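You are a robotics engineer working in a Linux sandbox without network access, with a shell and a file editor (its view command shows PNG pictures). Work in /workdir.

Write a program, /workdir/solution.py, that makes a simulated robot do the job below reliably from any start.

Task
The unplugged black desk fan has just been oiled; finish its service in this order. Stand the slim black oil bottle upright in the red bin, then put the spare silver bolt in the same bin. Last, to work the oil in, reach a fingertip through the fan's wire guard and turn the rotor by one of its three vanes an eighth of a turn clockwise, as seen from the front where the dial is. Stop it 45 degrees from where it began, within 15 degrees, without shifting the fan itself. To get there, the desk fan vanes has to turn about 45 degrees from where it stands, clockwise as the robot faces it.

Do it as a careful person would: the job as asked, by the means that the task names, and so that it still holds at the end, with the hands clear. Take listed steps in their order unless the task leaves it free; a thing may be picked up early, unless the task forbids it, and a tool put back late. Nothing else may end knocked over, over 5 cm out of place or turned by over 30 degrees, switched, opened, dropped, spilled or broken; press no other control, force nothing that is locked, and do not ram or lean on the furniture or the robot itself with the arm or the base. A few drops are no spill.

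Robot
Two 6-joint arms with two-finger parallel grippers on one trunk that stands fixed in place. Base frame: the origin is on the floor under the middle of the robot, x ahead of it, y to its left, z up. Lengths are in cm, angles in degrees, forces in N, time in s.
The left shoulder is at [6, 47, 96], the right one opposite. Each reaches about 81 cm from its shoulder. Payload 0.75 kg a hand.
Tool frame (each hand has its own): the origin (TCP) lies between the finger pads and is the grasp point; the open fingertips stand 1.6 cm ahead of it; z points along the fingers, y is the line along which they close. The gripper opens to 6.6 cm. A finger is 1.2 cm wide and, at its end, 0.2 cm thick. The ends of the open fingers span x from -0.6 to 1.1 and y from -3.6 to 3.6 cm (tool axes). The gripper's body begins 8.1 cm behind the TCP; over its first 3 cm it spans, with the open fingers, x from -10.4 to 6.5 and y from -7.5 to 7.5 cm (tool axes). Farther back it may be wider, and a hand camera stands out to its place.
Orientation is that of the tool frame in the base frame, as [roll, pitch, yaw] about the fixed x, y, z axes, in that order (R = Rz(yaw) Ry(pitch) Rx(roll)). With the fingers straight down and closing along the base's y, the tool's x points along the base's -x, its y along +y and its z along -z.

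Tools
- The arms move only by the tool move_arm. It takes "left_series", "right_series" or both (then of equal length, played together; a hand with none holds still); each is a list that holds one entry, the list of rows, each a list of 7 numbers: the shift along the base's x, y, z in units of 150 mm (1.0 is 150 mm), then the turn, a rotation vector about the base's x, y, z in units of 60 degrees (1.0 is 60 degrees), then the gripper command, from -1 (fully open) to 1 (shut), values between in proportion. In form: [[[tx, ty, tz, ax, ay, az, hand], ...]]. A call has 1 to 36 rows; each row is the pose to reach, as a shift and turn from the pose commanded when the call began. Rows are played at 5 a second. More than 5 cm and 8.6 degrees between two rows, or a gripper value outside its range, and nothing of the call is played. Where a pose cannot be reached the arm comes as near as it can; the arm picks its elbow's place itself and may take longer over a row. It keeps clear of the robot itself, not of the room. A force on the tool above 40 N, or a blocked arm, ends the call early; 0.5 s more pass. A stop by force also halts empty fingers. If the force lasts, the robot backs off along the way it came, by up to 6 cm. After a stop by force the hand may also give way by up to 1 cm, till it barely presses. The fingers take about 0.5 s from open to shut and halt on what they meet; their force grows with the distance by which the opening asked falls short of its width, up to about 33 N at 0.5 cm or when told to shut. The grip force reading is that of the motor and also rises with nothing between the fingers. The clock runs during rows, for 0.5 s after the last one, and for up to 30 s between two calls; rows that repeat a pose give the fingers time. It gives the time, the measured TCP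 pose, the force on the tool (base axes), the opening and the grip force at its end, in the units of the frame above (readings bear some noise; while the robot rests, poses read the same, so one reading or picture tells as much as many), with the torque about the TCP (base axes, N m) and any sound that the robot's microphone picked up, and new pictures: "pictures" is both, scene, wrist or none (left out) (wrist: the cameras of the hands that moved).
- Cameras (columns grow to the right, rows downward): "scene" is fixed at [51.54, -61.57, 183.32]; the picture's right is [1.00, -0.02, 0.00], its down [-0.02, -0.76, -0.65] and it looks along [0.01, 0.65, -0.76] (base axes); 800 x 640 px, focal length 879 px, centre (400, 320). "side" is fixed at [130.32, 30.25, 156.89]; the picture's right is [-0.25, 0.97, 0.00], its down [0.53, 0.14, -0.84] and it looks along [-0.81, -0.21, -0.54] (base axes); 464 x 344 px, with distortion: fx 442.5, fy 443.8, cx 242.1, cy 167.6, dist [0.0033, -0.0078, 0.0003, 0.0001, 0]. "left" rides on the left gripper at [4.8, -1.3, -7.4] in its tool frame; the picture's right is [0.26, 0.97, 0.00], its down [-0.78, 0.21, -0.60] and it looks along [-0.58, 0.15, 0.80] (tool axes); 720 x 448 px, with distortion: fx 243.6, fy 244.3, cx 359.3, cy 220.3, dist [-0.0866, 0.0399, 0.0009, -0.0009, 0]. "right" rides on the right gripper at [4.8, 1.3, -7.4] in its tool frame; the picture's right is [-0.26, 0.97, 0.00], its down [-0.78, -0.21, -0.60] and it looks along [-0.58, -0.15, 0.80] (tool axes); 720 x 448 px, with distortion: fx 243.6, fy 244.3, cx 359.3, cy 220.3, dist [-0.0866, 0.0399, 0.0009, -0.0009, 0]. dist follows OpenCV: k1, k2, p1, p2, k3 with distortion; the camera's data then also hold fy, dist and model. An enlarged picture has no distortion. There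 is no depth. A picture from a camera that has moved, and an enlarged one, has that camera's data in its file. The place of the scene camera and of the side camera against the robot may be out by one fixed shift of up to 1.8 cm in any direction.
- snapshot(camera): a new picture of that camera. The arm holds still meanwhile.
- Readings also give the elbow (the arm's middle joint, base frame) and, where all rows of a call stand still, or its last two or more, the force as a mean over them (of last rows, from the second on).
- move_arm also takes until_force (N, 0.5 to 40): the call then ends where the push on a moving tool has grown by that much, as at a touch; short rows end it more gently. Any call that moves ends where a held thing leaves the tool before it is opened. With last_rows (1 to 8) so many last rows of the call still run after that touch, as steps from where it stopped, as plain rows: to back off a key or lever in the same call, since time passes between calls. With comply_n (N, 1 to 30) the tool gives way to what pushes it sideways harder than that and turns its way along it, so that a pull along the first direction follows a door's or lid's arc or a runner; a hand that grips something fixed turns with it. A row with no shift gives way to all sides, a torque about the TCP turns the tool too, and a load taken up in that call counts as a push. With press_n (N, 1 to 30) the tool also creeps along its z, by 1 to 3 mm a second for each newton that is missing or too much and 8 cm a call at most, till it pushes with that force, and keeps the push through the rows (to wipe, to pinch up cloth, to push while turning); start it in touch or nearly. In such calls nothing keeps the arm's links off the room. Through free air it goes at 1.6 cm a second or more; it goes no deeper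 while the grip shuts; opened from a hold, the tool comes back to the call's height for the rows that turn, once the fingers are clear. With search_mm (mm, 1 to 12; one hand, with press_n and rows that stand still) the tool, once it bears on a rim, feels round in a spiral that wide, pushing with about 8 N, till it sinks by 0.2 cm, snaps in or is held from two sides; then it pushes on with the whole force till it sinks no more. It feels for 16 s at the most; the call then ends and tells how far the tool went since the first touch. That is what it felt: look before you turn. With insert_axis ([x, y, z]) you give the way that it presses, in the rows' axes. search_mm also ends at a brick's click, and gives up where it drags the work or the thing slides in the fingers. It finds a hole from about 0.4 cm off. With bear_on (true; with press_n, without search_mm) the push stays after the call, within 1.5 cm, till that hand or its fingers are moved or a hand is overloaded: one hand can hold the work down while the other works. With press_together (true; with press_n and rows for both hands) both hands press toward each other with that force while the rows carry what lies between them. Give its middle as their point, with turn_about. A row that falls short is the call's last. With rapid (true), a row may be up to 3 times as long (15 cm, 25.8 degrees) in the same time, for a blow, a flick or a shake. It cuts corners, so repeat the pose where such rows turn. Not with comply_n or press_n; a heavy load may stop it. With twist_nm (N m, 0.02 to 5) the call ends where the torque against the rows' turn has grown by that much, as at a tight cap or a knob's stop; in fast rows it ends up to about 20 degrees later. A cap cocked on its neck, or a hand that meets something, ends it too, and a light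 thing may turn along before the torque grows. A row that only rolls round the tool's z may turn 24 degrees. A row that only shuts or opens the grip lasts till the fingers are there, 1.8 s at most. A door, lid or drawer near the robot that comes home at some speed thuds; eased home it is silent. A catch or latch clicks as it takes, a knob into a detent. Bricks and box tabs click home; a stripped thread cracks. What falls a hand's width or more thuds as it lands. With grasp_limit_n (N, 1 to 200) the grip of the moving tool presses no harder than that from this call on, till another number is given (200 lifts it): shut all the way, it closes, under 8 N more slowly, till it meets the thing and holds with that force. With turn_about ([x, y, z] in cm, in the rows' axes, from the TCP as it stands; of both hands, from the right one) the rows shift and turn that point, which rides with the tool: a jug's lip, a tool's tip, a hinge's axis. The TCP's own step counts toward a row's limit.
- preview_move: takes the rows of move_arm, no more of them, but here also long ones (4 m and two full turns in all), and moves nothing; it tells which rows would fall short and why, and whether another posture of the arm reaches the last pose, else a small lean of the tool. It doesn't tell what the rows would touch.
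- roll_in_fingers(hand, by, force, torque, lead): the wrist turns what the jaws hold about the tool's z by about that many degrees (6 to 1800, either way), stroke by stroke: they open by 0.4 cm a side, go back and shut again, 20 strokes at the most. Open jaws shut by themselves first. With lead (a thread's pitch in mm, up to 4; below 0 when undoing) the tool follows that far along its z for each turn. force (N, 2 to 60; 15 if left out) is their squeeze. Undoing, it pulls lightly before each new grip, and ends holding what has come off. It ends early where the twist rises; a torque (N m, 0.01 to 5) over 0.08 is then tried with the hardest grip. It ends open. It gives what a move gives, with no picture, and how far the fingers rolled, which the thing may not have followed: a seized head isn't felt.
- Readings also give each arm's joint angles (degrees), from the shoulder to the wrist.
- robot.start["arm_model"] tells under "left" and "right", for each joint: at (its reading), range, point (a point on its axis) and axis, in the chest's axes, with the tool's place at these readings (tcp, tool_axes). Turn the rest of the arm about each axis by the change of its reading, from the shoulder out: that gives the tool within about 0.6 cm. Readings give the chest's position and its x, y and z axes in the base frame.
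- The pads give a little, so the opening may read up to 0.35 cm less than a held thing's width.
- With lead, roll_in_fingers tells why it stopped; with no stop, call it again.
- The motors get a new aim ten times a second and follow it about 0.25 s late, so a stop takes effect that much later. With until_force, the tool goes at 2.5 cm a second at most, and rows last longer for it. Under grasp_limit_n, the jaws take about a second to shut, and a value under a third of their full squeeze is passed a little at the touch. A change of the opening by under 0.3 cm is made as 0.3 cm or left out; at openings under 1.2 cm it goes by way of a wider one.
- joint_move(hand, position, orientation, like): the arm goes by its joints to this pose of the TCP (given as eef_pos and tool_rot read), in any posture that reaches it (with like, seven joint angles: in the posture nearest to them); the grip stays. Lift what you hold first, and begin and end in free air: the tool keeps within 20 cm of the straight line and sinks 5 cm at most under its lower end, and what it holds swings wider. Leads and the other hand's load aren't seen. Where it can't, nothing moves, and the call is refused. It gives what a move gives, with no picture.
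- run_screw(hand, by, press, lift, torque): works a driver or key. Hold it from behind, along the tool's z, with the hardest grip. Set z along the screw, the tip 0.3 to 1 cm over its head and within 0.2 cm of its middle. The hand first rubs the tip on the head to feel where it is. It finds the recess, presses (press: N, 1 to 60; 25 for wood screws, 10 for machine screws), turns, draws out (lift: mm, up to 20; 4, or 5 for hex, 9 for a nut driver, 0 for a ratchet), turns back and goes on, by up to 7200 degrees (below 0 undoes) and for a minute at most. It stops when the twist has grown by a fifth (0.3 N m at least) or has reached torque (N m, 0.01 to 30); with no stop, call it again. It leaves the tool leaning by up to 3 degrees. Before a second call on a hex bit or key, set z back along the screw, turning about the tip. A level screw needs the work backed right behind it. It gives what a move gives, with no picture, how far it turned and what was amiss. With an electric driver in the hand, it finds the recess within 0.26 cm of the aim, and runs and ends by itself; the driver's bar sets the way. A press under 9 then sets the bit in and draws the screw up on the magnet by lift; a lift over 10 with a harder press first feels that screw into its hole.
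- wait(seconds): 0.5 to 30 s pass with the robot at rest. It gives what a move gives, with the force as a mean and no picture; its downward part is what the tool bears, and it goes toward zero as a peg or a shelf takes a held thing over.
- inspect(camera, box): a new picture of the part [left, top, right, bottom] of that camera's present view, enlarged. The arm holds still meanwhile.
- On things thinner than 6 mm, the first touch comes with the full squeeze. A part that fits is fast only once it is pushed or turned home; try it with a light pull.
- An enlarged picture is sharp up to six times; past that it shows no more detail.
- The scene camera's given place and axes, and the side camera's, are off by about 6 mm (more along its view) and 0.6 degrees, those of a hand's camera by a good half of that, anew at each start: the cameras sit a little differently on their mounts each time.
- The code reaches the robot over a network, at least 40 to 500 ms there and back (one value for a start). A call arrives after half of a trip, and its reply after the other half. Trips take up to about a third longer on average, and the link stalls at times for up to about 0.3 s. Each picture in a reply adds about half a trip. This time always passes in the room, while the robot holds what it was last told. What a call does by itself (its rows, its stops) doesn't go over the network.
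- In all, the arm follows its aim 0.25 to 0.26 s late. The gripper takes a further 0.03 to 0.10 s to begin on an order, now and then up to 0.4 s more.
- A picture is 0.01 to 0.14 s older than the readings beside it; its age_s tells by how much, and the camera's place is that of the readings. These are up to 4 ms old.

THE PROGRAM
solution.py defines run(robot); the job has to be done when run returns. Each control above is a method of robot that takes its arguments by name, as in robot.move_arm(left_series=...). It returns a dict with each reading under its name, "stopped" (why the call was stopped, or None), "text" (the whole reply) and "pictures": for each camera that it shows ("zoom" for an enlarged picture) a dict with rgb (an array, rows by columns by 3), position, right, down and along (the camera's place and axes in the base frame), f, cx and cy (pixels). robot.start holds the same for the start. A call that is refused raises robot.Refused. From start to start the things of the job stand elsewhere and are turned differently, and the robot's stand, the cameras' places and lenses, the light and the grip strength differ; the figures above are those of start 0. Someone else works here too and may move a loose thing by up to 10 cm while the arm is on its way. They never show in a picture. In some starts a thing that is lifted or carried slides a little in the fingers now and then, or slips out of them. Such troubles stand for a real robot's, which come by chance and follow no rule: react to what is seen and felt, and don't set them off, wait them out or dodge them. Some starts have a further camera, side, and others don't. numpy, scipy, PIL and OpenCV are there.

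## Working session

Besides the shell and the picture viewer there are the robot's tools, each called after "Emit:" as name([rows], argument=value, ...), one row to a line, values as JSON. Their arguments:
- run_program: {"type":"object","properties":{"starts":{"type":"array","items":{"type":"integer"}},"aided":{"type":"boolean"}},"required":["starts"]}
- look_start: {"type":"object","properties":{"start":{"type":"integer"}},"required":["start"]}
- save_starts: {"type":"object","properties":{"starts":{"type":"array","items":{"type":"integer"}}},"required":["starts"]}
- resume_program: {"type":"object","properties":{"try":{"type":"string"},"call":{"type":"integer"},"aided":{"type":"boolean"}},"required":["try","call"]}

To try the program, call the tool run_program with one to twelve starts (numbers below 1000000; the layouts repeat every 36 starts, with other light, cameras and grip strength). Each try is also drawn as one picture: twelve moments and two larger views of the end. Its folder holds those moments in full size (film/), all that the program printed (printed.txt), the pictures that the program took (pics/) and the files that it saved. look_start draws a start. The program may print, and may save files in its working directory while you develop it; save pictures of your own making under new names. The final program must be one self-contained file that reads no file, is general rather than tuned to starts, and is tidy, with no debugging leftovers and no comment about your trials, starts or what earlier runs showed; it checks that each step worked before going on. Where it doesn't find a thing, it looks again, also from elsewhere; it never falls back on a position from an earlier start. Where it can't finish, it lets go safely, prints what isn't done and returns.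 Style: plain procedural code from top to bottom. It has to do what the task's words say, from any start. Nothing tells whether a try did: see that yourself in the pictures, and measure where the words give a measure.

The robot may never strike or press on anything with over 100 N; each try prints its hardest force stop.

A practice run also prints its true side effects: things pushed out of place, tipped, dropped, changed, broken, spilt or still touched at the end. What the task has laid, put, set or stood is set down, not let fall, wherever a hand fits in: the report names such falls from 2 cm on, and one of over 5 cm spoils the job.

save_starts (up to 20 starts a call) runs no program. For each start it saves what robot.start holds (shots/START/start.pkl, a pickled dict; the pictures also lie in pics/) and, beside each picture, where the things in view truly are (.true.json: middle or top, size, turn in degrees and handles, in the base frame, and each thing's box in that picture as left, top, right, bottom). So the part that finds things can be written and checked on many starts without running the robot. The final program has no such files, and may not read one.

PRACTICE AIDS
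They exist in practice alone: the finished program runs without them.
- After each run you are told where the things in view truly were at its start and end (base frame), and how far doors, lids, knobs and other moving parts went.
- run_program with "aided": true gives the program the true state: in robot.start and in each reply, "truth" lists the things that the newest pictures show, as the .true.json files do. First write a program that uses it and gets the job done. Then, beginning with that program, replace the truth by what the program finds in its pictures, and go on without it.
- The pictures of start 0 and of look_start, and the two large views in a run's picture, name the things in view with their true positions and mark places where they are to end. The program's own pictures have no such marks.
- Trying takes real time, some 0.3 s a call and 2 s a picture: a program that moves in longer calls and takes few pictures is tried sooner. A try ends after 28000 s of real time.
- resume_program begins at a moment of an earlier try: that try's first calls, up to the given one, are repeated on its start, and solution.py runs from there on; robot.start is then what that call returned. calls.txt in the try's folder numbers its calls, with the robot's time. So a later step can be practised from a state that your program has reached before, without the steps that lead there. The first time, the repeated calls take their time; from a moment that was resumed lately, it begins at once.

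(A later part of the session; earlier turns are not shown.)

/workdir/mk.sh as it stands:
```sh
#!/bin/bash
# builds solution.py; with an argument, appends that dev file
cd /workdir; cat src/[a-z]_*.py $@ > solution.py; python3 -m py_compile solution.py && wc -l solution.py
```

```bash
cd /workdir; kill -- -$(cat /tmp/bash_jobs.1000/9d8ecc8a0a3b/pid); cat dev/trace.py; rm -rf old/src_039; cp -r src old/src_039; ./mk.sh dev/trace.py
```

```text
# ================= dev tracing (not part of the solution)
import pickle, time, functools, traceback
np.set_printoptions(precision=1, suppress=True, linewidth=220)
LOG = []; STATE = dict(truth=None, calls=0, t=0, arms={}, world={}, load=None, tag='', reply=None)
def _tr(name):
    key = {'foot': 'vanes'}.get(name, name)
    c = [t for t in STATE['truth'] or [] if key in t['name'] and 'centre' in t and ('rework' in t['name'] or name != 'bin')]
    return c[0] if c else None
def _err(name, pose):
    t = _tr(name)
    if t is None: return '%s' % pose[0]
    c = np.array(t['centre']) + {'bin': [0, 0, -3], 'foot': [3.6, 0, -26.5]}.get(name, 0)
    return '%s d%s' % (pose[0], pose[0] - c)
OUT = []; T0 = time.time()
def say(*a): OUT.append(' '.join(map(str, ('[%d %.0fs]' % (STATE['calls'], STATE['t']),) + a)))
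class Spy:
    def __init__(s, r): s.r = r; s.start = r.start; s.Refused = r.Refused; STATE['truth'] = r.start.get('truth')
    def __getattr__(s, k):
        def f(*a, **kw):
            rep = getattr(s.r, k)(*a, **kw); STATE['calls'] += 1; STATE['t'] = rep.get('time_s', STATE['t'])
            STATE['pics'] = STATE.get('pics', 0) + len(rep.get('pictures') or {})
            if k == 'move_arm': STATE['reply'] = rep
            if rep.get('truth'): STATE['truth'] = rep['truth']
            if rep.get('stopped') or 'out of reach' in rep['text']: say('STOP', rep.get('stopped'), rep['text'][:160].replace('\n', ' '))
            for line in rep['text'].split('\n'):
                if 'sound' in line.lower() or 'heard' in line.lower(): say('SOUND', line[:120])
            return rep
        return f
def _keep(tag, view, **kw):
    v = {k: x for k, x in view.items() if k != 'colours'}
    v['rgb'] = cv2.imencode('.png', v['rgb'])[1]
    arms = {h: {k: a[k] for k in ('q', 'pose', 'width', 'shoulder', 'offset', 'shift')} for h, a in STATE['arms'].items()}
    LOG.append(dict(tag=tag, call=STATE['calls'], view=v, truth=STATE['truth'], arms=arms, world=dict(STATE['world']), load=STATE['load'] and dict(STATE['load']), **kw))
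def _wrap(name, after=None, before=None):
    if name not in globals(): return
    f = globals()[name]
    def g(*a, **k):
        pre = before(*a, **k) if before else None
        r = f(*a, **k)
        if after: after(r, pre, *a, **k)
        return r
    globals()[name] = g
def _tag(name): return lambda *a, **k: STATE.update(tag=name)
for _n in ('survey', 'still_there', 'watch', 'face_fan', 'track_guard'): _wrap(_n, before=_tag(_n))
_wrap('get_ready', before=lambda robot, arms, shifts, world: STATE.update(arms=arms, world=world))
_wrap('look', lambda r, pre, robot, arm: _keep(STATE['tag'], r, hand=arm['hand']))
_wrap('fixed_views', lambda r, pre, *a: [_keep(STATE['tag'], v) for v in r])
def _explain(r, pre, sights):
    for g in sights: _keep('guard', g['view'], hand=g['arm']['hand'], q=g['q'], rim=g['rim'], guard=g.get('guard'), score=g['score'])
    say('CAL', *['%d(%.0f)' % (100 * g['score'], norm(misfit(g, r)) if r is not None and 'guard' in g else -1) for g in sights], r, r is not None and _err('foot', (sights[0]['rim'] + r[18:] * [1, 1, 0] - FOOT_TO_RIM,)))
_wrap('explain_sights', _explain)
_scores = []
_wrap('refit', lambda r, pre, v, w, n, *a, **k: _scores.append('%.2f' % r[1]))
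def _find(r, pre, views, w, n, last=None):
    if r: _scores.clear(); [refit(v, {**w, n: r}, n, near(2 + 2 * (n == 'bin'), 12), 200) for v in views]
    say(' find', n, r and _err(n, r), '' if not r or n == 'foot' else 'yaw %.0f' % angle(*r[1][1::-1, 0 if r[1][2, 2] > .7 else 2]), 'LYING' * bool(r and n == 'bottle' and r[1][2, 2] < .7), *_scores[-len(views):]); _scores.clear()
_wrap('find', _find)
_wrap('still_there', lambda r, pre, robot, arm, w, n: say(' still', n, r, _err(n, w[n]), 'moved', w[n][0] - pre[0], _scores[-1]), lambda robot, arm, w, n: w[n])
_wrap('plan_carry', lambda r, pre, arm, w, n, *a, **k: say(' plan', n, arm['hand'], 'relay' if r['partner'] else 'direct', '%.2f' % r['cost'], 'grip', r['grip'], 'rest', r['rest'][0], 'gap %.1f fall %.1f slope %.0f' % (r['gap'], r['fall'], np.degrees(np.arccos(-r['spot'][1][2, 2])))) if r['cost'] < BLOCKED or len(a) > 1 else 0)
def _tips(arm): return placed(np.array([(x, s * arm['width'] / 2, 1.61) for x in (.86, -.11) for s in (1, -1)]), *arm['pose'])[:, 2].min()
_wrap('touch_down', lambda r, pre, robot, arm, pose, *a: say(' touch', r and round(r, 2), 'off', arm['pose'][0] - pose[0], 'tips z %.2f' % _tips(arm), STATE['reply'][arm['hand'] + '_wrist_force'], 'w', arm['width']))
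_wrap('pinch_low', lambda r, pre, robot, arm, pose: say(' pinch', arm['pose'][0] - pre, 'tips z %.2f' % _tips(arm), 'roll %.2f' % arm['pose'][1][2, 1], 'w', arm['width']), lambda robot, arm, pose: arm['pose'][0])
def _picked(r, pre, robot, plan, w, n, conf):
    STATE['load'] = r and {**r, 'hand': plan['arm']['hand']}
    say('PICK', n, plan['arm']['hand'], '>' * bool(plan['partner']), 'conf' * bool(conf), r and (r['hold'][0], 'ax %.0f' % angle(r['hold'][1][2], r['hold'][1][0])), 'w', plan['arm']['width'])
_wrap('pick_up', _picked)
def _watched(r, pre, robot, arms, shifts, arm):
    L = STATE['load']; say(' watch', _err(L['name'], held_pose(arm, L['hold'])), 'tilt', (_tr(L['name']) or {}).get('tilt'), 'w', arm['width'])
_wrap('watch', _watched)
_wrap('put_down', lambda r, pre, robot, arms, shifts, plan, w, l: (say('PUT', l['name'], w.get(l['name'], [None])[0], 'w', plan['arm']['width']), STATE.update(load=None)))
def _track(r, pre, robot, arm, fan, depth):
    t = _tr('foot') or {}; p, R = arm['pose']; Q = (p + R @ TIP - r[0][0]) @ upright(r[0])[1]; LOG[-1].update(fan0=fan, fan=r[0], depth=depth)
    say(' guard d%.1f sc %.2f tip x %.2f r %.2f a %.1f jump %.2f' % (depth, r[1], Q[0], norm(Q[1:]), angle(Q[2], -Q[1]), norm((p + R @ TIP - fan[0]) @ upright(fan)[1] - Q)), 'true', t.get('pivot'), t.get('axis'), t.get('now'))
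_wrap('track_guard', _track)
def _face(r, pre, *a):
    LOG[-1].update(fan=r[0]); say('FACE', r[0][0], turn_vector(r[0][1]), 'vane', r[1], 'true', (_tr('foot') or {}).get('now'))
_wrap('face_fan', _face)
_run = run
def run(robot):
    try: _run(Spy(robot))
    except Exception: print(traceback.format_exc())
    finally: pickle.dump(LOG, open('log.pkl', 'wb')); open('trace.txt', 'w').write('\n'.join(OUT) + '\n'); print('wall %.0f cpu %.0f pics %d' % (time.time() - T0, time.process_time(), STATE.get('pics', 0)))


def _al(h): return (RODS['bottle']['grip'] - h[0]) @ h[1]
def _seen(r, pre, view, hold, pattern, swing, *a):
    h = r[0]; arm = STATE['holder']; T = _tr('bottle') or {}; p, R = arm['pose']
    _keep('hold', view, hand=arm['hand'], hold=hold, fit=h, first=swing < 5, w=arm['width'])
    say(' hold', 'first' if swing < 5 else 'later', 'w %.2f ax %.0f turn %.1f along %.1f->%.1f d %.1f tilt %.0f true' % (arm['width'], angle(hold[1][2], hold[1][0]), wrap(angle(h[1][2], h[1][0]) - angle(hold[1][2], hold[1][0])), _al(hold), _al(h), norm(h[0] - hold[0]), np.degrees(np.arccos((R @ h[1])[2]))), T.get('tilt'), _err('bottle', (p + R @ h[0],)))
_wrap('see_hold', _seen)
_wrap('take_picture', before=lambda robot, arm: STATE.update(holder=arm))
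1515 solution.py
```

Emit:
run_program(starts=[2015,2037,2060,2083,2106,2129,2152,2175], aided=true)

```text
start 2015: the program ran to its end; ended at 583 s after 229 calls; force stops 0; side effects: none; picture: runs/039_start2015/film.png
truly, at the start (base frame, cm): sealed contact oil bottle middle [52.0, -4.7, 91.5], turned 174.0 degrees; rework bin top [63.6, 17.7, 85.3], turned -74.0 degrees; bolt middle [58.2, -25.4, 85.9], turned -121.0 degrees; rework bin middle [63.6, 17.7, 88.0], turned -74.0 degrees; desk fan vanes middle [69.3, -15.0, 111.5], turned to -0.0 degrees (shut 0.0, open 180.0)
truly, at the end (base frame, cm): sealed contact oil bottle middle [68.7, 19.2, 91.8], turned -149.0 degrees; rework bin top [63.6, 17.7, 85.3], turned -74.0 degrees; bolt middle [66.7, 16.7, 85.8], turned -60.0 degrees; rework bin middle [63.6, 17.7, 88.0], turned -74.0 degrees; desk fan vanes middle [69.4, -15.0, 111.5], turned to 41.0 degrees (shut 0.0, open 180.0); desk fan speed dial middle [66.5, -15.1, 89.7], turned to 0.0 degrees (shut 0.0, open 120.0); desk fan middle [73.5, -15.0, 104.9], turned -90.0 degrees
truly, parts that move: desk fan vanes turns from 0 (shut) to 180 (open) degrees: -0 at the start, -0 to 41 on the way, 41 at the end; desk fan speed dial turns from 0 (shut) to 120 (open) degrees: 0 at the start, 0 to 0 on the way, 0 at the end; insulation tester power switch turns from -7 (shut) to 7 (open) degrees: -7 at the start, -7 to -7 on the way, -7 at the end; programming jig power switch turns from -7 (shut) to 7 (open) degrees: -7 at the start, -7 to -7 on the way, -7 at the end; programming jig flash key slides from 0 (shut) to 3 (open) mm: -0 at the start, -0 to -0 on the way, -0 at the end; programming jig test key slides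 from 0 (shut) to 3 (open) mm: -0 at the start, -0 to -0 on the way, -0 at the end; insulation tester voltage dial turns from -70 (shut) to 70 (open) degrees: -70 at the start, -70 to -70 on the way, -70 at the end; programming jig clamp turns from 0 (shut) to 80 (open) degrees: -0 at the start, -0 to -0 on the way, -0 at the end
Done: bottle and bolt are in the bin, and the rotor has turned by 40 degrees.
wall 1764 cpu 267 pics 63

start 2037: the program ran to its end; ended at 353 s after 122 calls; force stops 0; side effects: none; picture: runs/039_start2037/film.png
truly, at the start (base frame, cm): sealed contact oil bottle middle [56.7, -4.7, 91.5], turned 99.0 degrees; rework bin top [67.2, 7.1, 85.3], turned 93.0 degrees; bolt middle [57.2, -22.4, 85.9], turned -15.0 degrees; rework bin middle [67.2, 7.1, 88.0], turned 93.0 degrees; desk fan vanes middle [69.3, -20.0, 111.5], turned to -0.0 degrees (shut 0.0, open 180.0)
truly, at the end (base frame, cm): sealed contact oil bottle middle [69.9, 9.3, 91.8], turned 134.0 degrees; rework bin top [67.2, 7.1, 85.3], turned 93.0 degrees; bolt middle [57.2, -22.4, 85.9], turned -15.0 degrees; rework bin middle [67.2, 7.1, 88.0], turned 93.0 degrees; desk fan vanes middle [69.3, -20.0, 111.5], turned to -0.0 degrees (shut 0.0, open 180.0); desk fan speed dial middle [66.5, -20.0, 89.7], turned to 0.0 degrees (shut 0.0, open 120.0); desk fan middle [73.5, -20.0, 104.9], turned -90.0 degrees
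truly, parts that move: desk fan vanes turns from 0 (shut) to 180 (open) degrees: -0 at the start, -0 to -0 on the way, -0 at the end; desk fan speed dial turns from 0 (shut) to 120 (open) degrees: 0 at the start, 0 to 0 on the way, 0 at the end; programming jig power switch turns from -7 (shut) to 7 (open) degrees: -7 at the start, -7 to -7 on the way, -7 at the end; programming jig flash key slides from 0 (shut) to 3 (open) mm: -0 at the start, -0 to -0 on the way, -0 at the end; programming jig test key slides from 0 (shut) to 3 (open) mm: -0 at the start, -0 to -0 on the way, -0 at the end; programming jig clamp turns from 0 (shut) to 80 (open) degrees: -0 at the start, -0 to -0 on the way, -0 at the end
Not done: the bolt into the bin, the rotor's turn; neither arm has room to bring the bolt to the bin.
wall 1321 cpu 264 pics 35

start 2060: the program ran to its end; ended at 293 s after 55 calls; force stops 0; side effects: sealed contact oil bottle tipped; sealed contact oil bottle on the floor; sealed contact oil bottle was dropped, not set down; sealed contact oil bottle was let fall 89 cm into its place; picture: runs/039_start2060/film.png
truly, at the start (base frame, cm): sealed contact oil bottle middle [50.7, -4.8, 91.5], turned -174.0 degrees; rework bin top [60.5, 5.1, 85.3], turned -175.0 degrees; bolt middle [50.7, -24.0, 85.9], turned 52.0 degrees; rework bin middle [60.5, 5.1, 88.0], turned -175.0 degrees; desk fan vanes middle [69.3, -20.0, 111.5], turned to -0.0 degrees (shut 0.0, open 180.0)
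truly, at the end (base frame, cm): sealed contact oil bottle middle [34.7, -15.2, 1.8], turned -84.0 degrees; rework bin top [60.5, 5.1, 85.3], turned -175.0 degrees; bolt middle [50.7, -24.0, 85.9], turned 52.0 degrees; rework bin middle [60.5, 5.1, 88.0], turned -175.0 degrees; desk fan vanes middle [69.3, -20.0, 111.5], turned to -0.0 degrees (shut 0.0, open 180.0); desk fan speed dial middle [66.5, -20.0, 89.7], turned to 0.0 degrees (shut 0.0, open 120.0); desk fan middle [73.5, -20.0, 104.9], turned -90.0 degrees
truly, parts that move: desk fan vanes turns from 0 (shut) to 180 (open) degrees: -0 at the start, -0 to -0 on the way, -0 at the end; desk fan speed dial turns from 0 (shut) to 120 (open) degrees: 0 at the start, 0 to 0 on the way, 0 at the end; insulation tester power switch turns from -7 (shut) to 7 (open) degrees: -7 at the start, -7 to -7 on the way, -7 at the end; programming jig power switch turns from -7 (shut) to 7 (open) degrees: -7 at the start, -7 to -7 on the way, -7 at the end; programming jig flash key slides from 0 (shut) to 3 (open) mm: -0 at the start, -0 to -0 on the way, -0 at the end; programming jig test key slides from 0 (shut) to 3 (open) mm: -0 at the start, -0 to -0 on the way, -0 at the end
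Not done: the bottle into the bin, the bolt into the bin, the rotor's turn; neither arm has room to bring the bottle to the bin.
wall 935 cpu 210 pics 24

start 2083: the program ran to its end; ended at 628 s after 232 calls; force stops 0; side effects: none; picture: runs/039_start2083/film.png
truly, at the start (base frame, cm): sealed contact oil bottle middle [50.8, 2.7, 91.5], turned 20.0 degrees; rework bin top [63.7, 12.2, 85.3], turned -159.0 degrees; bolt middle [57.4, -3.4, 85.9], turned 145.0 degrees; rework bin middle [63.7, 12.2, 88.0], turned -159.0 degrees; desk fan vanes middle [69.3, -15.0, 111.5], turned to -0.0 degrees (shut 0.0, open 180.0)
truly, at the end (base frame, cm): sealed contact oil bottle middle [63.3, 6.1, 91.8], turned 16.0 degrees; rework bin top [63.8, 12.2, 85.3], turned -159.0 degrees; bolt middle [65.5, 12.4, 86.2], turned 116.0 degrees; rework bin middle [63.8, 12.2, 88.0], turned -159.0 degrees; desk fan vanes middle [69.4, -15.1, 111.5], turned to 41.9 degrees (shut 0.0, open 180.0); desk fan speed dial middle [66.5, -15.1, 89.7], turned to 0.0 degrees (shut 0.0, open 120.0); desk fan middle [73.5, -15.0, 104.9], turned -90.0 degrees
truly, parts that move: desk fan vanes turns from 0 (shut) to 180 (open) degrees: -0 at the start, -0 to 41.9 on the way, 41.9 at the end; desk fan speed dial turns from 0 (shut) to 120 (open) degrees: 0 at the start, 0 to 0 on the way, 0 at the end; insulation tester power switch turns from -7 (shut) to 7 (open) degrees: -7 at the start, -7 to -7 on the way, -7 at the end; programming jig power switch turns from -7 (shut) to 7 (open) degrees: -7 at the start, -7 to -7 on the way, -7 at the end; programming jig flash key slides from 0 (shut) to 3 (open) mm: -0 at the start, -0 to -0 on the way,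 -0 at the end; programming jig test key slides from 0 (shut) to 3 (open) mm: -0 at the start, -0 to -0 on the way, -0 at the end; programming jig clamp turns from 0 (shut) to 80 (open) degrees: -0 at the start, -0 to -0 on the way, -0 at the end; insulation tester hood turns from 0 (shut) to 80 (open) degrees: -0 at the start, -0 to -0 on the way, -0 at the end
Done: bottle and bolt are in the bin, and the rotor has turned by 41 degrees.
wall 1850 cpu 306 pics 71

start 2106: the program ran to its end; ended at 583 s after 242 calls; force stops 0; side effects: none; picture: runs/039_start2106/film.png
truly, at the start (base frame, cm): sealed contact oil bottle middle [51.2, -1.3, 91.5], turned -74.0 degrees; rework bin top [59.1, 23.6, 85.3], turned 102.0 degrees; bolt middle [58.2, -8.0, 85.9], turned 28.0 degrees; rework bin middle [59.1, 23.6, 88.0], turned 102.0 degrees; desk fan vanes middle [69.3, -15.0, 111.5], turned to -0.0 degrees (shut 0.0, open 180.0)
truly, at the end (base frame, cm): sealed contact oil bottle middle [64.8, 22.0, 91.8], turned -40.0 degrees; rework bin top [59.2, 23.3, 85.3], turned 103.0 degrees; bolt middle [58.8, 23.9, 86.0], turned 8.0 degrees; rework bin middle [59.2, 23.3, 88.0], turned 103.0 degrees; desk fan vanes middle [69.3, -15.0, 111.5], turned to 43.1 degrees (shut 0.0, open 180.0); desk fan speed dial middle [66.5, -15.0, 89.7], turned to 0.0 degrees (shut 0.0, open 120.0); desk fan middle [73.5, -15.0, 104.9], turned -90.0 degrees
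truly, parts that move: desk fan vanes turns from 0 (shut) to 180 (open) degrees: -0 at the start, -0 to 43.1 on the way, 43.1 at the end; desk fan speed dial turns from 0 (shut) to 120 (open) degrees: 0 at the start, 0 to 0 on the way, 0 at the end; insulation tester power switch turns from -7 (shut) to 7 (open) degrees: -7 at the start, -7 to -7 on the way, -7 at the end; programming jig power switch turns from -7 (shut) to 7 (open) degrees: -7 at the start, -7 to -7 on the way, -7 at the end; programming jig flash key slides from 0 (shut) to 3 (open) mm: -0 at the start, -0 to -0 on the way, -0 at the end; programming jig test key slides from 0 (shut) to 3 (open) mm: -0 at the start, -0 to -0 on the way, -0 at the end; programming jig clamp turns from 0 (shut) to 80 (open) degrees: -0 at the start, -0 to -0 on the way, -0 at the end; insulation tester hood turns from 0 (shut) to 80 (open) degrees: -0 at the start, -0 to -0 on the way, -0 at the end
Done: bottle and bolt are in the bin, and the rotor has turned by 43 degrees.
wall 1766 cpu 275 pics 64

start 2129: the program ran to its end; ended at 719 s after 259 calls; force stops 0; side effects: none; picture: runs/039_start2129/film.png
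truly, at the start (base frame, cm): sealed contact oil bottle middle [56.6, -8.9, 91.5], turned -124.0 degrees; rework bin top [57.9, 5.6, 85.3], turned 71.0 degrees; bolt middle [50.4, -24.4, 85.9], turned 161.0 degrees; rework bin middle [57.9, 5.6, 88.0], turned 71.0 degrees; desk fan vanes middle [69.3, -25.0, 111.5], turned to -0.0 degrees (shut 0.0, open 180.0)
truly, at the end (base frame, cm): sealed contact oil bottle middle [62.0, 1.6, 91.8], turned -130.0 degrees; rework bin top [57.9, 5.6, 85.3], turned 71.0 degrees; bolt middle [60.0, 6.8, 86.2], turned 173.0 degrees; rework bin middle [57.9, 5.6, 88.0], turned 71.0 degrees; desk fan vanes middle [69.4, -25.1, 111.5], turned to 42.3 degrees (shut 0.0, open 180.0); desk fan speed dial middle [66.6, -25.2, 89.7], turned to 0.0 degrees (shut 0.0, open 120.0); desk fan middle [73.6, -25.1, 104.9], turned -89.0 degrees
truly, parts that move: desk fan vanes turns from 0 (shut) to 180 (open) degrees: -0 at the start, -0 to 42.3 on the way, 42.3 at the end; desk fan speed dial turns from 0 (shut) to 120 (open) degrees: 0 at the start, 0 to 0 on the way, 0 at the end; programming jig power switch turns from -7 (shut) to 7 (open) degrees: -7 at the start, -7 to -7 on the way, -7 at the end; programming jig flash key slides from 0 (shut) to 3 (open) mm: -0 at the start, -0 to -0 on the way, -0 at the end; programming jig test key slides from 0 (shut) to 3 (open) mm: -0 at the start, -0 to -0 on the way, -0 at the end; programming jig clamp turns from 0 (shut) to 80 (open) degrees: -0 at the start, -0 to -0 on the way, -0 at the end; insulation tester hood turns from 0 (shut) to 80 (open) degrees: -0 at the start, -0 to -0 on the way, -0 at the end
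Done: bottle and bolt are in the bin, and the rotor has turned by 42 degrees.
wall 2164 cpu 351 pics 69

start 2152: the program ran to its end; ended at 606 s after 233 calls; force stops 0; side effects: none; picture: runs/039_start2152/film.png
truly, at the start (base frame, cm): sealed contact oil bottle middle [55.7, -5.1, 91.5], turned 56.0 degrees; rework bin top [61.2, 20.4, 85.3], turned -131.0 degrees; bolt middle [54.6, -28.7, 85.9], turned -42.0 degrees; rework bin middle [61.2, 20.4, 88.0], turned -131.0 degrees; desk fan vanes middle [69.3, -20.0, 111.5], turned to -0.0 degrees (shut 0.0, open 180.0)
truly, at the end (base frame, cm): sealed contact oil bottle middle [63.5, 14.5, 91.8], turned 81.0 degrees; rework bin top [61.2, 20.4, 85.3], turned -131.0 degrees; bolt middle [62.2, 22.2, 86.1], turned -22.0 degrees; rework bin middle [61.2, 20.4, 88.0], turned -131.0 degrees; desk fan vanes middle [69.4, -20.0, 111.5], turned to 45.3 degrees (shut 0.0, open 180.0); desk fan speed dial middle [66.5, -20.0, 89.7], turned to 0.0 degrees (shut 0.0, open 120.0); desk fan middle [73.5, -20.0, 104.9], turned -90.0 degrees
truly, parts that move: desk fan vanes turns from 0 (shut) to 180 (open) degrees: -0 at the start, -0 to 45.3 on the way, 45.3 at the end; desk fan speed dial turns from 0 (shut) to 120 (open) degrees: 0 at the start, 0 to 0 on the way, 0 at the end; insulation tester power switch turns from -7 (shut) to 7 (open) degrees: -7 at the start, -7 to -7 on the way, -7 at the end; programming jig power switch turns from -7 (shut) to 7 (open) degrees: -7 at the start, -7 to -7 on the way, -7 at the end; programming jig flash key slides from 0 (shut) to 3 (open) mm: -0 at the start, -0 to -0 on the way, -0 at the end; programming jig test key slides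 from 0 (shut) to 3 (open) mm: -0 at the start, -0 to -0 on the way, -0 at the end; programming jig clamp turns from 0 (shut) to 80 (open) degrees: -0 at the start, -0 to -0 on the way, -0 at the end; insulation tester hood turns from 0 (shut) to 80 (open) degrees: -0 at the start, -0 to -0 on the way, -0 at the end
Done: bottle and bolt are in the bin, and the rotor has turned by 45 degrees.
wall 1727 cpu 260 pics 63

start 2175: the program ran to its end; ended at 714 s after 269 calls; force stops 0; side effects: none; picture: runs/039_start2175/film.png
truly, at the start (base frame, cm): sealed contact oil bottle middle [57.6, -5.5, 91.5], turned 10.0 degrees; rework bin top [63.1, 14.7, 85.3], turned -177.0 degrees; bolt middle [51.5, -17.3, 85.9], turned 90.0 degrees; rework bin middle [63.1, 14.7, 88.0], turned -177.0 degrees; desk fan vanes middle [69.3, -15.0, 111.5], turned to -0.0 degrees (shut 0.0, open 180.0)
truly, at the end (base frame, cm): sealed contact oil bottle middle [66.6, 9.3, 91.8], turned 25.0 degrees; rework bin top [63.1, 14.7, 85.3], turned -177.0 degrees; bolt middle [64.8, 15.7, 86.2], turned 176.0 degrees; rework bin middle [63.1, 14.7, 88.0], turned -177.0 degrees; desk fan vanes middle [69.4, -15.1, 111.5], turned to 43.9 degrees (shut 0.0, open 180.0); desk fan speed dial middle [66.5, -15.1, 89.7], turned to 0.0 degrees (shut 0.0, open 120.0); desk fan middle [73.5, -15.0, 104.9], turned -90.0 degrees
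truly, parts that move: desk fan vanes turns from 0 (shut) to 180 (open) degrees: -0 at the start, -0 to 43.9 on the way, 43.9 at the end; desk fan speed dial turns from 0 (shut) to 120 (open) degrees: 0 at the start, 0 to 0 on the way, 0 at the end; insulation tester power switch turns from -7 (shut) to 7 (open) degrees: -7 at the start, -7 to -7 on the way, -7 at the end; programming jig power switch turns from -7 (shut) to 7 (open) degrees: -7 at the start, -7 to -7 on the way, -7 at the end; programming jig flash key slides from 0 (shut) to 3 (open) mm: -0 at the start, -0 to -0 on the way, -0 at the end; programming jig test key slides from 0 (shut) to 3 (open) mm: -0 at the start, -0 to -0 on the way, -0 at the end; programming jig clamp turns from 0 (shut) to 80 (open) degrees: -0 at the start, -0 to -0 on the way, -0 at the end; insulation tester hood turns from 0 (shut) to 80 (open) degrees: -0 at the start, -0 to -0 on the way, -0 at the end
Done: bottle and bolt are in the bin, and the rotor has turned by 43 degrees.
wall 2102 cpu 330 pics 72
```

```bash
cd /workdir; cat runs/039_start2060/trace.txt | cut -c1-230; echo; cat runs/039_start2037/trace.txt | cut -c1-230
```

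```text
[0 0s]  find bin [61.   3.8 85. ] d[ 0.5 -1.3  0. ] yaw -175  0.57 0.18
[0 0s]  find foot [ 73.5 -21.7  85. ] d[ 0.6 -1.7  0. ]   0.20 0.01
[0 0s]  find bottle [51.1 -6.2 91.5] d[ 0.4 -1.4  0. ] yaw -0  0.44 -0.00
[0 0s]  find bolt [ 51.1 -25.3  85.8] d[ 0.4 -1.3 -0.1] yaw -129  0.35 0.07
[27 128s] CAL 41(3) 47(2) 49(1) 42(1) 45(1) 61(1) 45(1) 60(1) 56(1) 56(1) [ 0.4  0.6  0.3 -1.6 -1.3  3.4  0.1 -0.2  1.1  0.2  0.2  0.1 -2.7 -0.9 -3.9 -0.1  0.2  0.1 -0.1  0.9 -0.7] [ 73.4 -20.8  85. ] d[ 0.5 -0.8  0. ]
[31 143s]  find bin [61.3  4.3 85. ] d[ 0.8 -0.8  0. ] yaw -175  0.59 0.36 0.57 0.18
[31 143s]  find foot [ 73.3 -20.9  85. ] d[ 0.4 -0.9  0. ]   0.12 0.19 0.20 0.01
[31 143s]  find bottle [51.4 -5.5 91.5] d[ 0.7 -0.7  0. ] yaw 0  0.21 0.37 0.43 -0.01
[31 143s]  find bolt [ 51.2 -24.6  85.8] d[ 0.5 -0.6 -0.1] yaw -126  0.08 0.28 0.37 0.08
[31 143s]  plan bottle left direct 1.29 grip [-0.1 52.  21.7 13.7] rest [61.2  1.  91.5] gap 0.0 fall 0.0 slope 56
[31 143s]  plan bottle right direct 1.16 grip [  0.7  41.3 -27.8  47.6] rest [58.9 -1.  91.5] gap 0.0 fall 0.0 slope 50
[31 143s]  plan bottle right relay 0.77 grip [ -0.3  36.6 -20.2  35.8] rest [51.9 -2.2 91.5] gap 0.0 fall 0.0 slope 42
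[31 143s]  plan bottle left direct 1.30 grip [  0.7  50.8  33.1 -77.8] rest [61.5  1.1 91.5] gap 0.0 fall 0.0 slope 61
[33 180s]  still bottle True [51.7 -5.3 91.5] d[ 1.  -0.5  0. ] moved [0.3 0.2 0. ] 0.44
[35 183s]  still bottle True [51.7 -5.4 91.5] d[ 1.  -0.6  0. ] moved [-0.1 -0.   0. ] 0.39
[39 189s]  hold first w 3.26 ax -140 turn -0.0 along 0.6->0.6 d 0.2 tilt 0 true 0 [51.6 -5.4 91.4] d[ 0.8 -0.5 -0.1]
[41 192s]  hold later w 3.26 ax -140 turn 1.4 along 0.6->0.8 d 0.2 tilt 1 true 0 [51.5 -5.4 93.8] d[ 0.8 -0.6 -0.2]
[41 192s] PICK bottle right   (array([0.9, 0. , 0.4]), 'ax -140') w 3.26
[41 192s]  plan bottle right direct 0.93 grip [ -0.    7.5  22.2 122.8] rest [58.9 -1.1 91.5] gap 0.0 fall 0.0 slope 50
[42 203s] STOP stopped in row 7 (right hand): the held thing left the tool; the commanded pose is now the measured one time_s: 203.2 left_eef_pos: [37.62, 19.36, 116.42] left_tool_rot: [-180.0, 27.8, 144.9] left_wrist_force: [1.0,
[42 203s] SOUND heard: thud
[43 205s] PUT bottle None w 0.0
[49 216s]  find bin [61.3  4.3 85. ] d[ 0.8 -0.8  0. ] yaw -175  0.59 0.47 0.58 0.18
[49 216s]  find foot [ 73.3 -20.8  85. ] d[ 0.4 -0.8  0. ]   0.12 0.19 0.19 0.01
[49 216s]  find bottle None   -0.07 0.07 0.03 -0.08
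[49 216s]  find bolt [ 51.1 -24.6  85.8] d[ 0.4 -0.6 -0.1] yaw -126  0.09 0.23 0.36 0.11
[53 248s]  find bin [61.   4.4 85. ] d[ 0.5 -0.7  0. ] yaw -176  0.64 0.61 0.59 0.47 0.58 0.18
[53 248s]  find foot [ 73.  -20.6  85. ] d[ 0.1 -0.6  0. ]   0.21 0.15 0.12 0.19 0.19 0.00
[53 248s]  find bottle [68.1 30.4 86.8] d[33.4 45.6 85. ] yaw 180 LYING 0.15 -0.05 0.02 0.05 -0.01 0.08
[53 248s]  find bolt [ 50.9 -24.5  85.8] d[ 0.2 -0.5 -0.1] yaw -125  0.18 -0.40 0.10 0.23 0.36 0.11
[55 293s]  plan bottle left direct 1.46 grip [  0.7  63.1  20.2 -76.2] rest [61.7 -0.7 91.5] gap 0.0 fall 0.0 slope 66
[55 293s]  plan bottle left direct 1.31 grip [  0.7  53.2  27.5 -27.6] rest [61.7  0.9 91.5] gap 0.0 fall 0.0 slope 60
[55 293s]  plan bottle right direct 1.06 grip [  0.4  41.3  28.8 -67.4] rest [58.7 -0.8 91.5] gap 0.0 fall 0.0 slope 50

[0 0s]  find bin [68.9  5.7 85. ] d[ 1.7 -1.4  0. ] yaw 94  0.06 0.54
[0 0s]  find foot [ 75.8 -16.6  85. ] d[2.9 3.4 0. ]   0.17 -0.05
[0 0s]  find bottle [59.5 -0.7 91.5] d[2.8 4.  0. ] yaw 1  0.36 -0.02
[0 0s]  find bolt [ 60.2 -19.   85.8] d[ 3.   3.4 -0.1] yaw 164  0.38 -0.18
[25 125s] CAL 30(2) 52(1) 49(1) 41(1) 47(2) 43(1) 41(2) 48(1) 42(2) 49(1) [-0.4  0.2  0.1  2.   0.7 -0.2 -0.  -0.2  0.5  1.   0.2  0.3 -2.6 -0.3 -1.2  0.2  0.3  0.3 -2.6 -3.3 -0.3] [ 73.2 -19.9  85. ] d[0.3 0.1 0. ]
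[30 150s]  find bin [67.5  7.3 85. ] d[0.3 0.2 0. ] yaw 93  0.54 0.30 0.34 0.54
[30 150s]  find foot [ 72.8 -19.6  85. ] d[-0.1  0.4  0. ]   0.11 0.17 0.03 0.15
[30 150s]  find bottle [56.9 -4.4 91.5] d[0.2 0.3 0. ] yaw -1  0.23 0.29 0.22 0.30
[30 150s]  find bolt [ 60.2 -19.2  85.8] d[ 3.   3.2 -0.1] yaw 164  -0.04 -0.20 0.39 -0.19
[30 150s]  plan bottle left direct 1.42 grip [ 0.5 60.3 20.6  6.2] rest [69.1  8.9 91.5] gap 0.0 fall 0.0 slope 64
[30 150s]  plan bottle right direct 2.95 grip [ 0.1 66.7 29.5 16.4] rest [63.3  3.7 91.5] gap 0.0 fall 0.0 slope 73
[30 150s]  plan bottle right relay 0.56 grip [ -0.3  46.4 -22.9 -10.7] rest [53.9  0.4 91.5] gap 0.0 fall 0.0 slope 52
[30 150s]  plan bottle left direct 1.11 grip [  0.7  60.1 -29.4  31.5] rest [69.4  9.1 91.5] gap 0.0 fall 0.0 slope 67
[32 187s]  still bottle True [57.1 -4.4 91.5] d[0.4 0.3 0. ] moved [0.2 0.1 0. ] 0.44
[34 190s]  still bottle True [56.9 -4.5 91.5] d[0.2 0.2 0. ] moved [-0.3 -0.1  0. ] 0.46
[38 195s]  hold first w 3.28 ax -142 turn -0.2 along -0.4->-0.4 d 0.2 tilt 0 true 0 [57.1 -4.4 91.5] d[ 0.4  0.3 -0. ]
[40 198s]  hold later w 3.28 ax -142 turn 3.1 along -0.4->-0.5 d 0.2 tilt 2 true 2 [57.  -4.4 94. ] d[0.3 0.3 0.2]
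[40 198s] PICK bottle right >  (array([-0.,  0.,  0.]), 'ax -142') w 3.28
[40 198s]  plan bottle right relay 0.39 grip [   0.2   29.6   18.  -105.9] rest [53.9  0.6 91.5] gap 0.0 fall 0.0 slope 52
[44 216s]  hold later w 3.28 ax -142 turn 3.7 along -0.4->-0.5 d 0.1 tilt 4 true 3 [54.1  0.6 96.2] d[0.4 0.3 0.2]
[59 228s]  touch 0.49 off [0.1 0.2 0.5] tips z 90.30 [-0.6, -0.1, -0.8] w 3.28
[62 234s] PUT bottle [54.1  0.7 92. ] w 5.16
[68 244s]  find bin [67.5  7.3 85. ] d[0.3 0.2 0. ] yaw 93  0.54 0.31 0.34 0.54
[68 244s]  find foot [ 72.8 -19.6  85. ] d[-0.1  0.4  0. ]   0.10 0.17 0.03 0.15
[68 244s]  find bottle [54.4  0.8 91.5] d[0.2 0.2 0. ] yaw 23  0.32 0.31 0.22 0.26
[68 244s]  find bolt [ 60.2 -19.1  85.8] d[ 3.   3.3 -0.1] yaw 164  -0.04 -0.19 0.38 -0.17
[68 244s]  plan bottle left direct 1.21 grip [  0.7  61.3 -28.6 113.8] rest [69.8  9.2 91.5] gap 0.0 fall 0.0 slope 68
[68 244s]  plan bottle right direct 2.57 grip [ 0.7 76.5 21.3 36.7] rest [64.5  4.  91.5] gap 0.0 fall 0.0 slope 79
[68 244s]  plan bottle right relay 0.59 grip [ -0.3  49.9 -22.8  52.3] rest [54.   1.1 91.5] gap 0.0 fall 0.0 slope 55
[68 244s]  plan bottle left direct 1.16 grip [  0.7  61.1 -29.   63.5] rest [69.8  9.2 91.5] gap 0.0 fall 0.0 slope 68
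[70 280s]  still bottle True [54.4  0.4 91.5] d[ 0.2 -0.2  0. ] moved [ 0.  -0.4  0. ] 0.36
[72 283s]  still bottle True [54.7 -0.3 91.5] d[ 0.5 -0.9  0. ] moved [ 0.3 -0.7  0. ] 0.27
[76 289s]  hold first w 2.87 ax -158 turn -1.5 along 0.6->0.6 d 0.7 tilt 2 true 0 [54.5  0.3 91.5] d[ 0.3 -0.2 -0. ]
[78 292s]  hold later w 2.87 ax -159 turn 2.3 along 0.6->0.1 d 0.5 tilt 0 true 1 [54.5  0.4 94.4] d[ 0.2 -0.1  0.5]
[78 292s] PICK bottle left   (array([ 1.1,  0. , -0.2]), 'ax -159') w 2.87
[78 292s]  plan bottle left direct 0.71 grip [ -0.1  18.  -23.6 -75.6] rest [70.3  9.8 91.5] gap 0.0 fall 0.0 slope 69
[82 308s]  hold later w 2.87 ax -159 turn 2.4 along 0.6->0.2 d 0.5 tilt 3 true 2 [ 70.2  10.1 101.9] d[ 0.5 -0.   0.4]
[85 310s]  watch [ 70.3   9.9 101.5] d[ 0.5 -0.2 -0. ] tilt 2 w 2.87
[85 310s]  find bin [67.9  7.9 85. ] d[0.7 0.8 0. ] yaw 94  0.42 0.34 0.08
[113 335s]  touch 0.06 off [ 0.  -0.2  0.1] tips z 91.57 [-5.5, 2.3, -0.3] w 2.87
[116 340s] PUT bottle [70.3  9.5 91.9] w 5.16
[122 353s]  find bin [67.5  7.3 85. ] d[0.3 0.2 0. ] yaw 93  0.48 0.42 0.29 0.53
[122 353s]  find foot [ 72.8 -19.5  85. ] d[-0.1  0.5  0. ]   0.12 0.17 0.03 0.15
[122 353s]  find bottle [70.6  9.5 91.5] d[ 0.7  0.2 -0.3] yaw -46  0.22 -0.01 0.01 0.11
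[122 353s]  find bolt [ 60.2 -19.1  85.8] d[ 3.   3.3 -0.1] yaw 164  -0.05 -0.19 0.37 -0.17
[122 353s]  plan bolt left direct 2.81 grip [  0.6  31.7  10.9 180. ] rest [64.3  4.6 85.8] gap 0.0 fall 2.2 slope 50
[122 353s]  plan bolt left direct 2.64 grip [  -1.2   15.8   -2.7 -128.2] rest [63.5  8.8 85.8] gap 0.9 fall 2.1 slope 41
[122 353s]  plan bolt right direct 5.42 grip [ -1.2  20.3   2.6 125.1] rest [62.4  4.2 85.8] gap 1.6 fall 3.6 slope 67
```

View /workdir/runs/039_start2060/film.png

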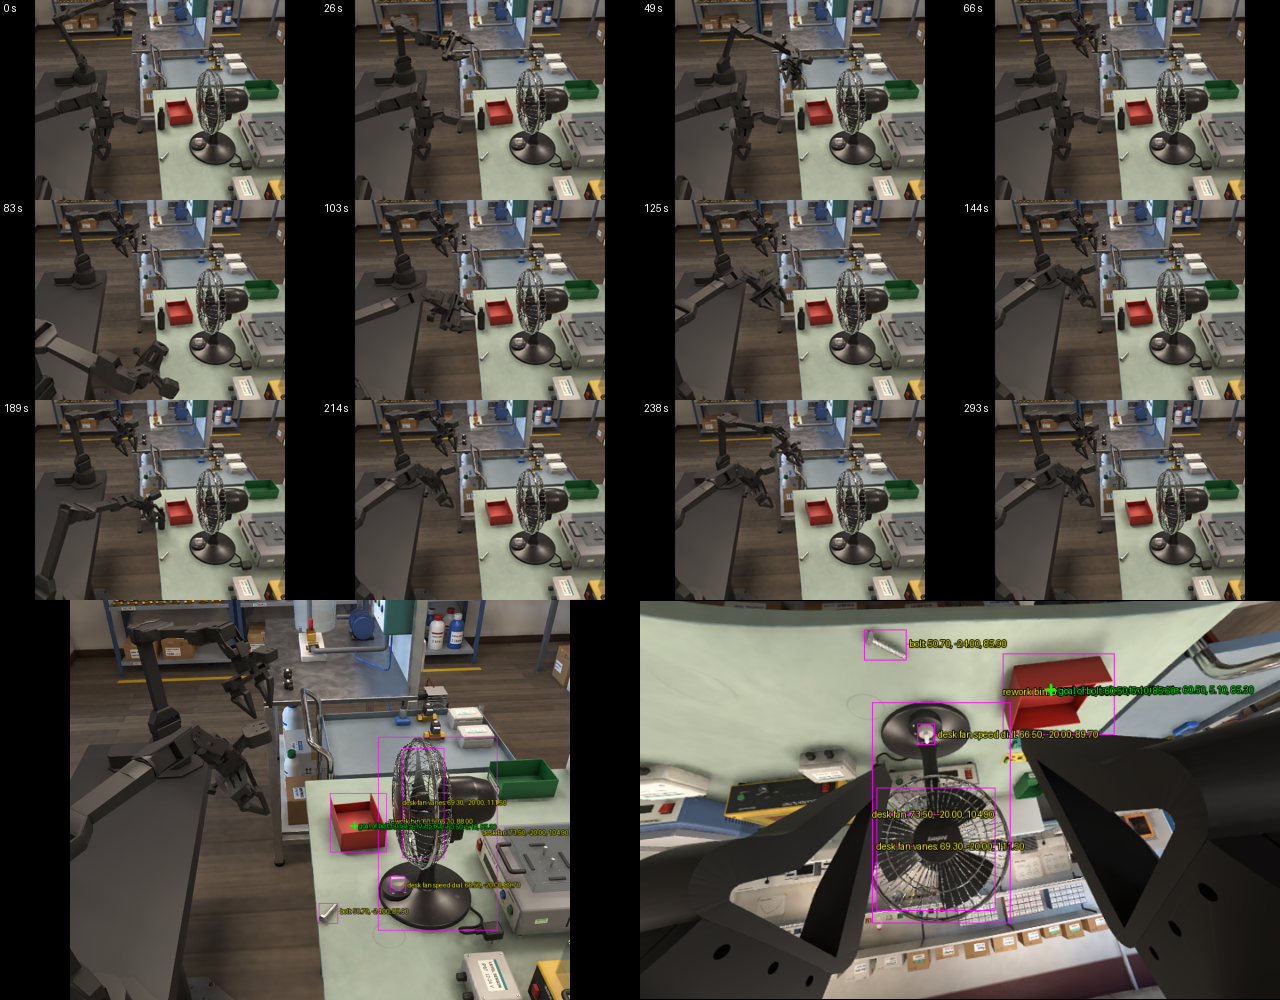

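```bash
cd /workdir; ls runs/039_start2060 runs/039_start2060/film; sed -n 36,46p runs/039_start2060/calls.txt | cut -c1-900; echo; ls runs/036_start8; tail -n 30 runs/036_start8/calls.txt | cut -c1-260; cat runs/036_start8/printed.txt | tail
```

```text
runs/039_start2060:
calls.txt
film
film.png
log.pkl
pics
printed.txt
solution.py
trace.txt

runs/039_start2060/film:
00_0s.png
01_26s.png
02_49s.png
03_66s.png
04_83s.png
05_103s.png
06_125s.png
07_144s.png
08_189s.png
09_214s.png
10_238s.png
11_293s.png
36 185.0 s move_arm
37 186.3 s move_arm
38 187.9 s move_arm
39 188.7 s move_arm
40 190.7 s move_arm
41 191.5 s move_arm
42 203.2 s move_arm
43 204.7 s wait
44 212.3 s move_arm
45 213.9 s move_arm
46 214.6 s move_arm

calls.txt
film
film.png
log.pkl
pics
printed.txt
solution.py
trace.txt
38 222.0 s move_arm
39 223.0 s move_arm
40 225.4 s move_arm
41 226.2 s move_arm
42 229.3 s move_arm
43 230.1 s move_arm
44 231.7 s move_arm
45 232.6 s move_arm
46 233.4 s move_arm
47 234.3 s move_arm
48 235.1 s move_arm
49 236.7 s move_arm
50 238.4 s move_arm
51 240.2 s move_arm
52 249.0 s move_arm
53 250.4 s move_arm
54 251.2 s move_arm
55 252.0 s move_arm
56 252.3 s snapshot
57 252.4 s snapshot
58 285.4 s move_arm
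59 294.2 s move_arm
60 295.0 s move_arm
61 295.8 s move_arm
62 331.8 s move_arm
63 341.8 s move_arm
64 342.6 s move_arm
65 343.4 s move_arm
66 379.1 s move_arm
67 388.0 s move_arm
Traceback (most recent call last):
  File "solution.py", line 1426, in run
    try: _run(Spy(robot))
         ~~~~^^^^^^^^^^^^
  File "solution.py", line 1445, in _run
    arm = plan['arm']
          ~~~~^^^^^^^
TypeError: 'NoneType' object is not subscriptable

wall 1417 cpu 376 pics 27
```

```bash
cd /workdir; grep -l "left the tool" runs/*/trace.txt runs/*/calls.txt 2>/dev/null; grep -H "left the tool" runs/*/trace.txt | cut -c1-140; ls runs | awk -F_ '{print $1}' | uniq -c | tail -22
```

```text
runs/021_start10/trace.txt
runs/021_start19/trace.txt
runs/023_start0/trace.txt
runs/027_start269/trace.txt
runs/027_start406/trace.txt
runs/029_start123/trace.txt
runs/029_start158/trace.txt
runs/031_start21/trace.txt
runs/032_start21/trace.txt
runs/036_start8/trace.txt
runs/039_start2060/trace.txt
runs/039_start2129/trace.txt
runs/021_start10/trace.txt:[247 710s] STOP stopped in row 5 (left hand): the held thing left the tool; the commanded pose is now the measure
runs/021_start19/trace.txt:[91 281s] STOP stopped in row 5 (right hand): the held thing left the tool; the commanded pose is now the measure
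runs/021_start19/trace.txt:[116 351s] STOP stopped in row 5 (right hand): the held thing left the tool; the commanded pose is now the measur
runs/021_start19/trace.txt:[183 520s] STOP stopped in row 5 (left hand): the held thing left the tool; the commanded pose is now the measure
runs/023_start0/trace.txt:[133 411s] STOP stopped in row 3 (left hand): the held thing left the tool; the commanded pose is now the measured
runs/027_start269/trace.txt:[126 327s] STOP stopped in row 5 (right hand): the held thing left the tool; the commanded pose is now the measu
runs/027_start406/trace.txt:[165 425s] STOP stopped in row 6 (left hand): the held thing left the tool; the commanded pose is now the measur
runs/029_start123/trace.txt:[132 397s] STOP stopped in row 6 (right hand): the held thing left the tool; the commanded pose is now the measu
runs/029_start158/trace.txt:[178 416s] STOP stopped in row 6 (right hand): the held thing left the tool; the commanded pose is now the measu
runs/031_start21/trace.txt:[135 391s] STOP stopped in row 8 (right hand): the held thing left the tool; the commanded pose is now the measur
runs/031_start21/trace.txt:[239 685s] STOP stopped in row 1 (left hand): the held thing left the tool; the commanded pose is now the measure
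runs/032_start21/trace.txt:[117 409s] STOP stopped in row 8 (right hand): the held thing left the tool; the commanded pose is now the measur
runs/036_start8/trace.txt:[39 223s] STOP stopped in row 1 (right hand): the held thing left the tool; the commanded pose is now the measured
runs/039_start2060/trace.txt:[42 203s] STOP stopped in row 7 (right hand): the held thing left the tool; the commanded pose is now the measu
runs/039_start2129/trace.txt:[147 454s] STOP stopped in row 6 (left hand): the held thing left the tool; the commanded pose is now the measu
      1 018
      3 019
      3 020
      6 021
      3 022
      6 023
      8 024
      1 025
      1 026
     12 027
      4 028
     12 029
     10 030
      1 031
      8 032
     10 033
      1 034
      1 035
      8 036
      6 037
      4 038
      8 039
```

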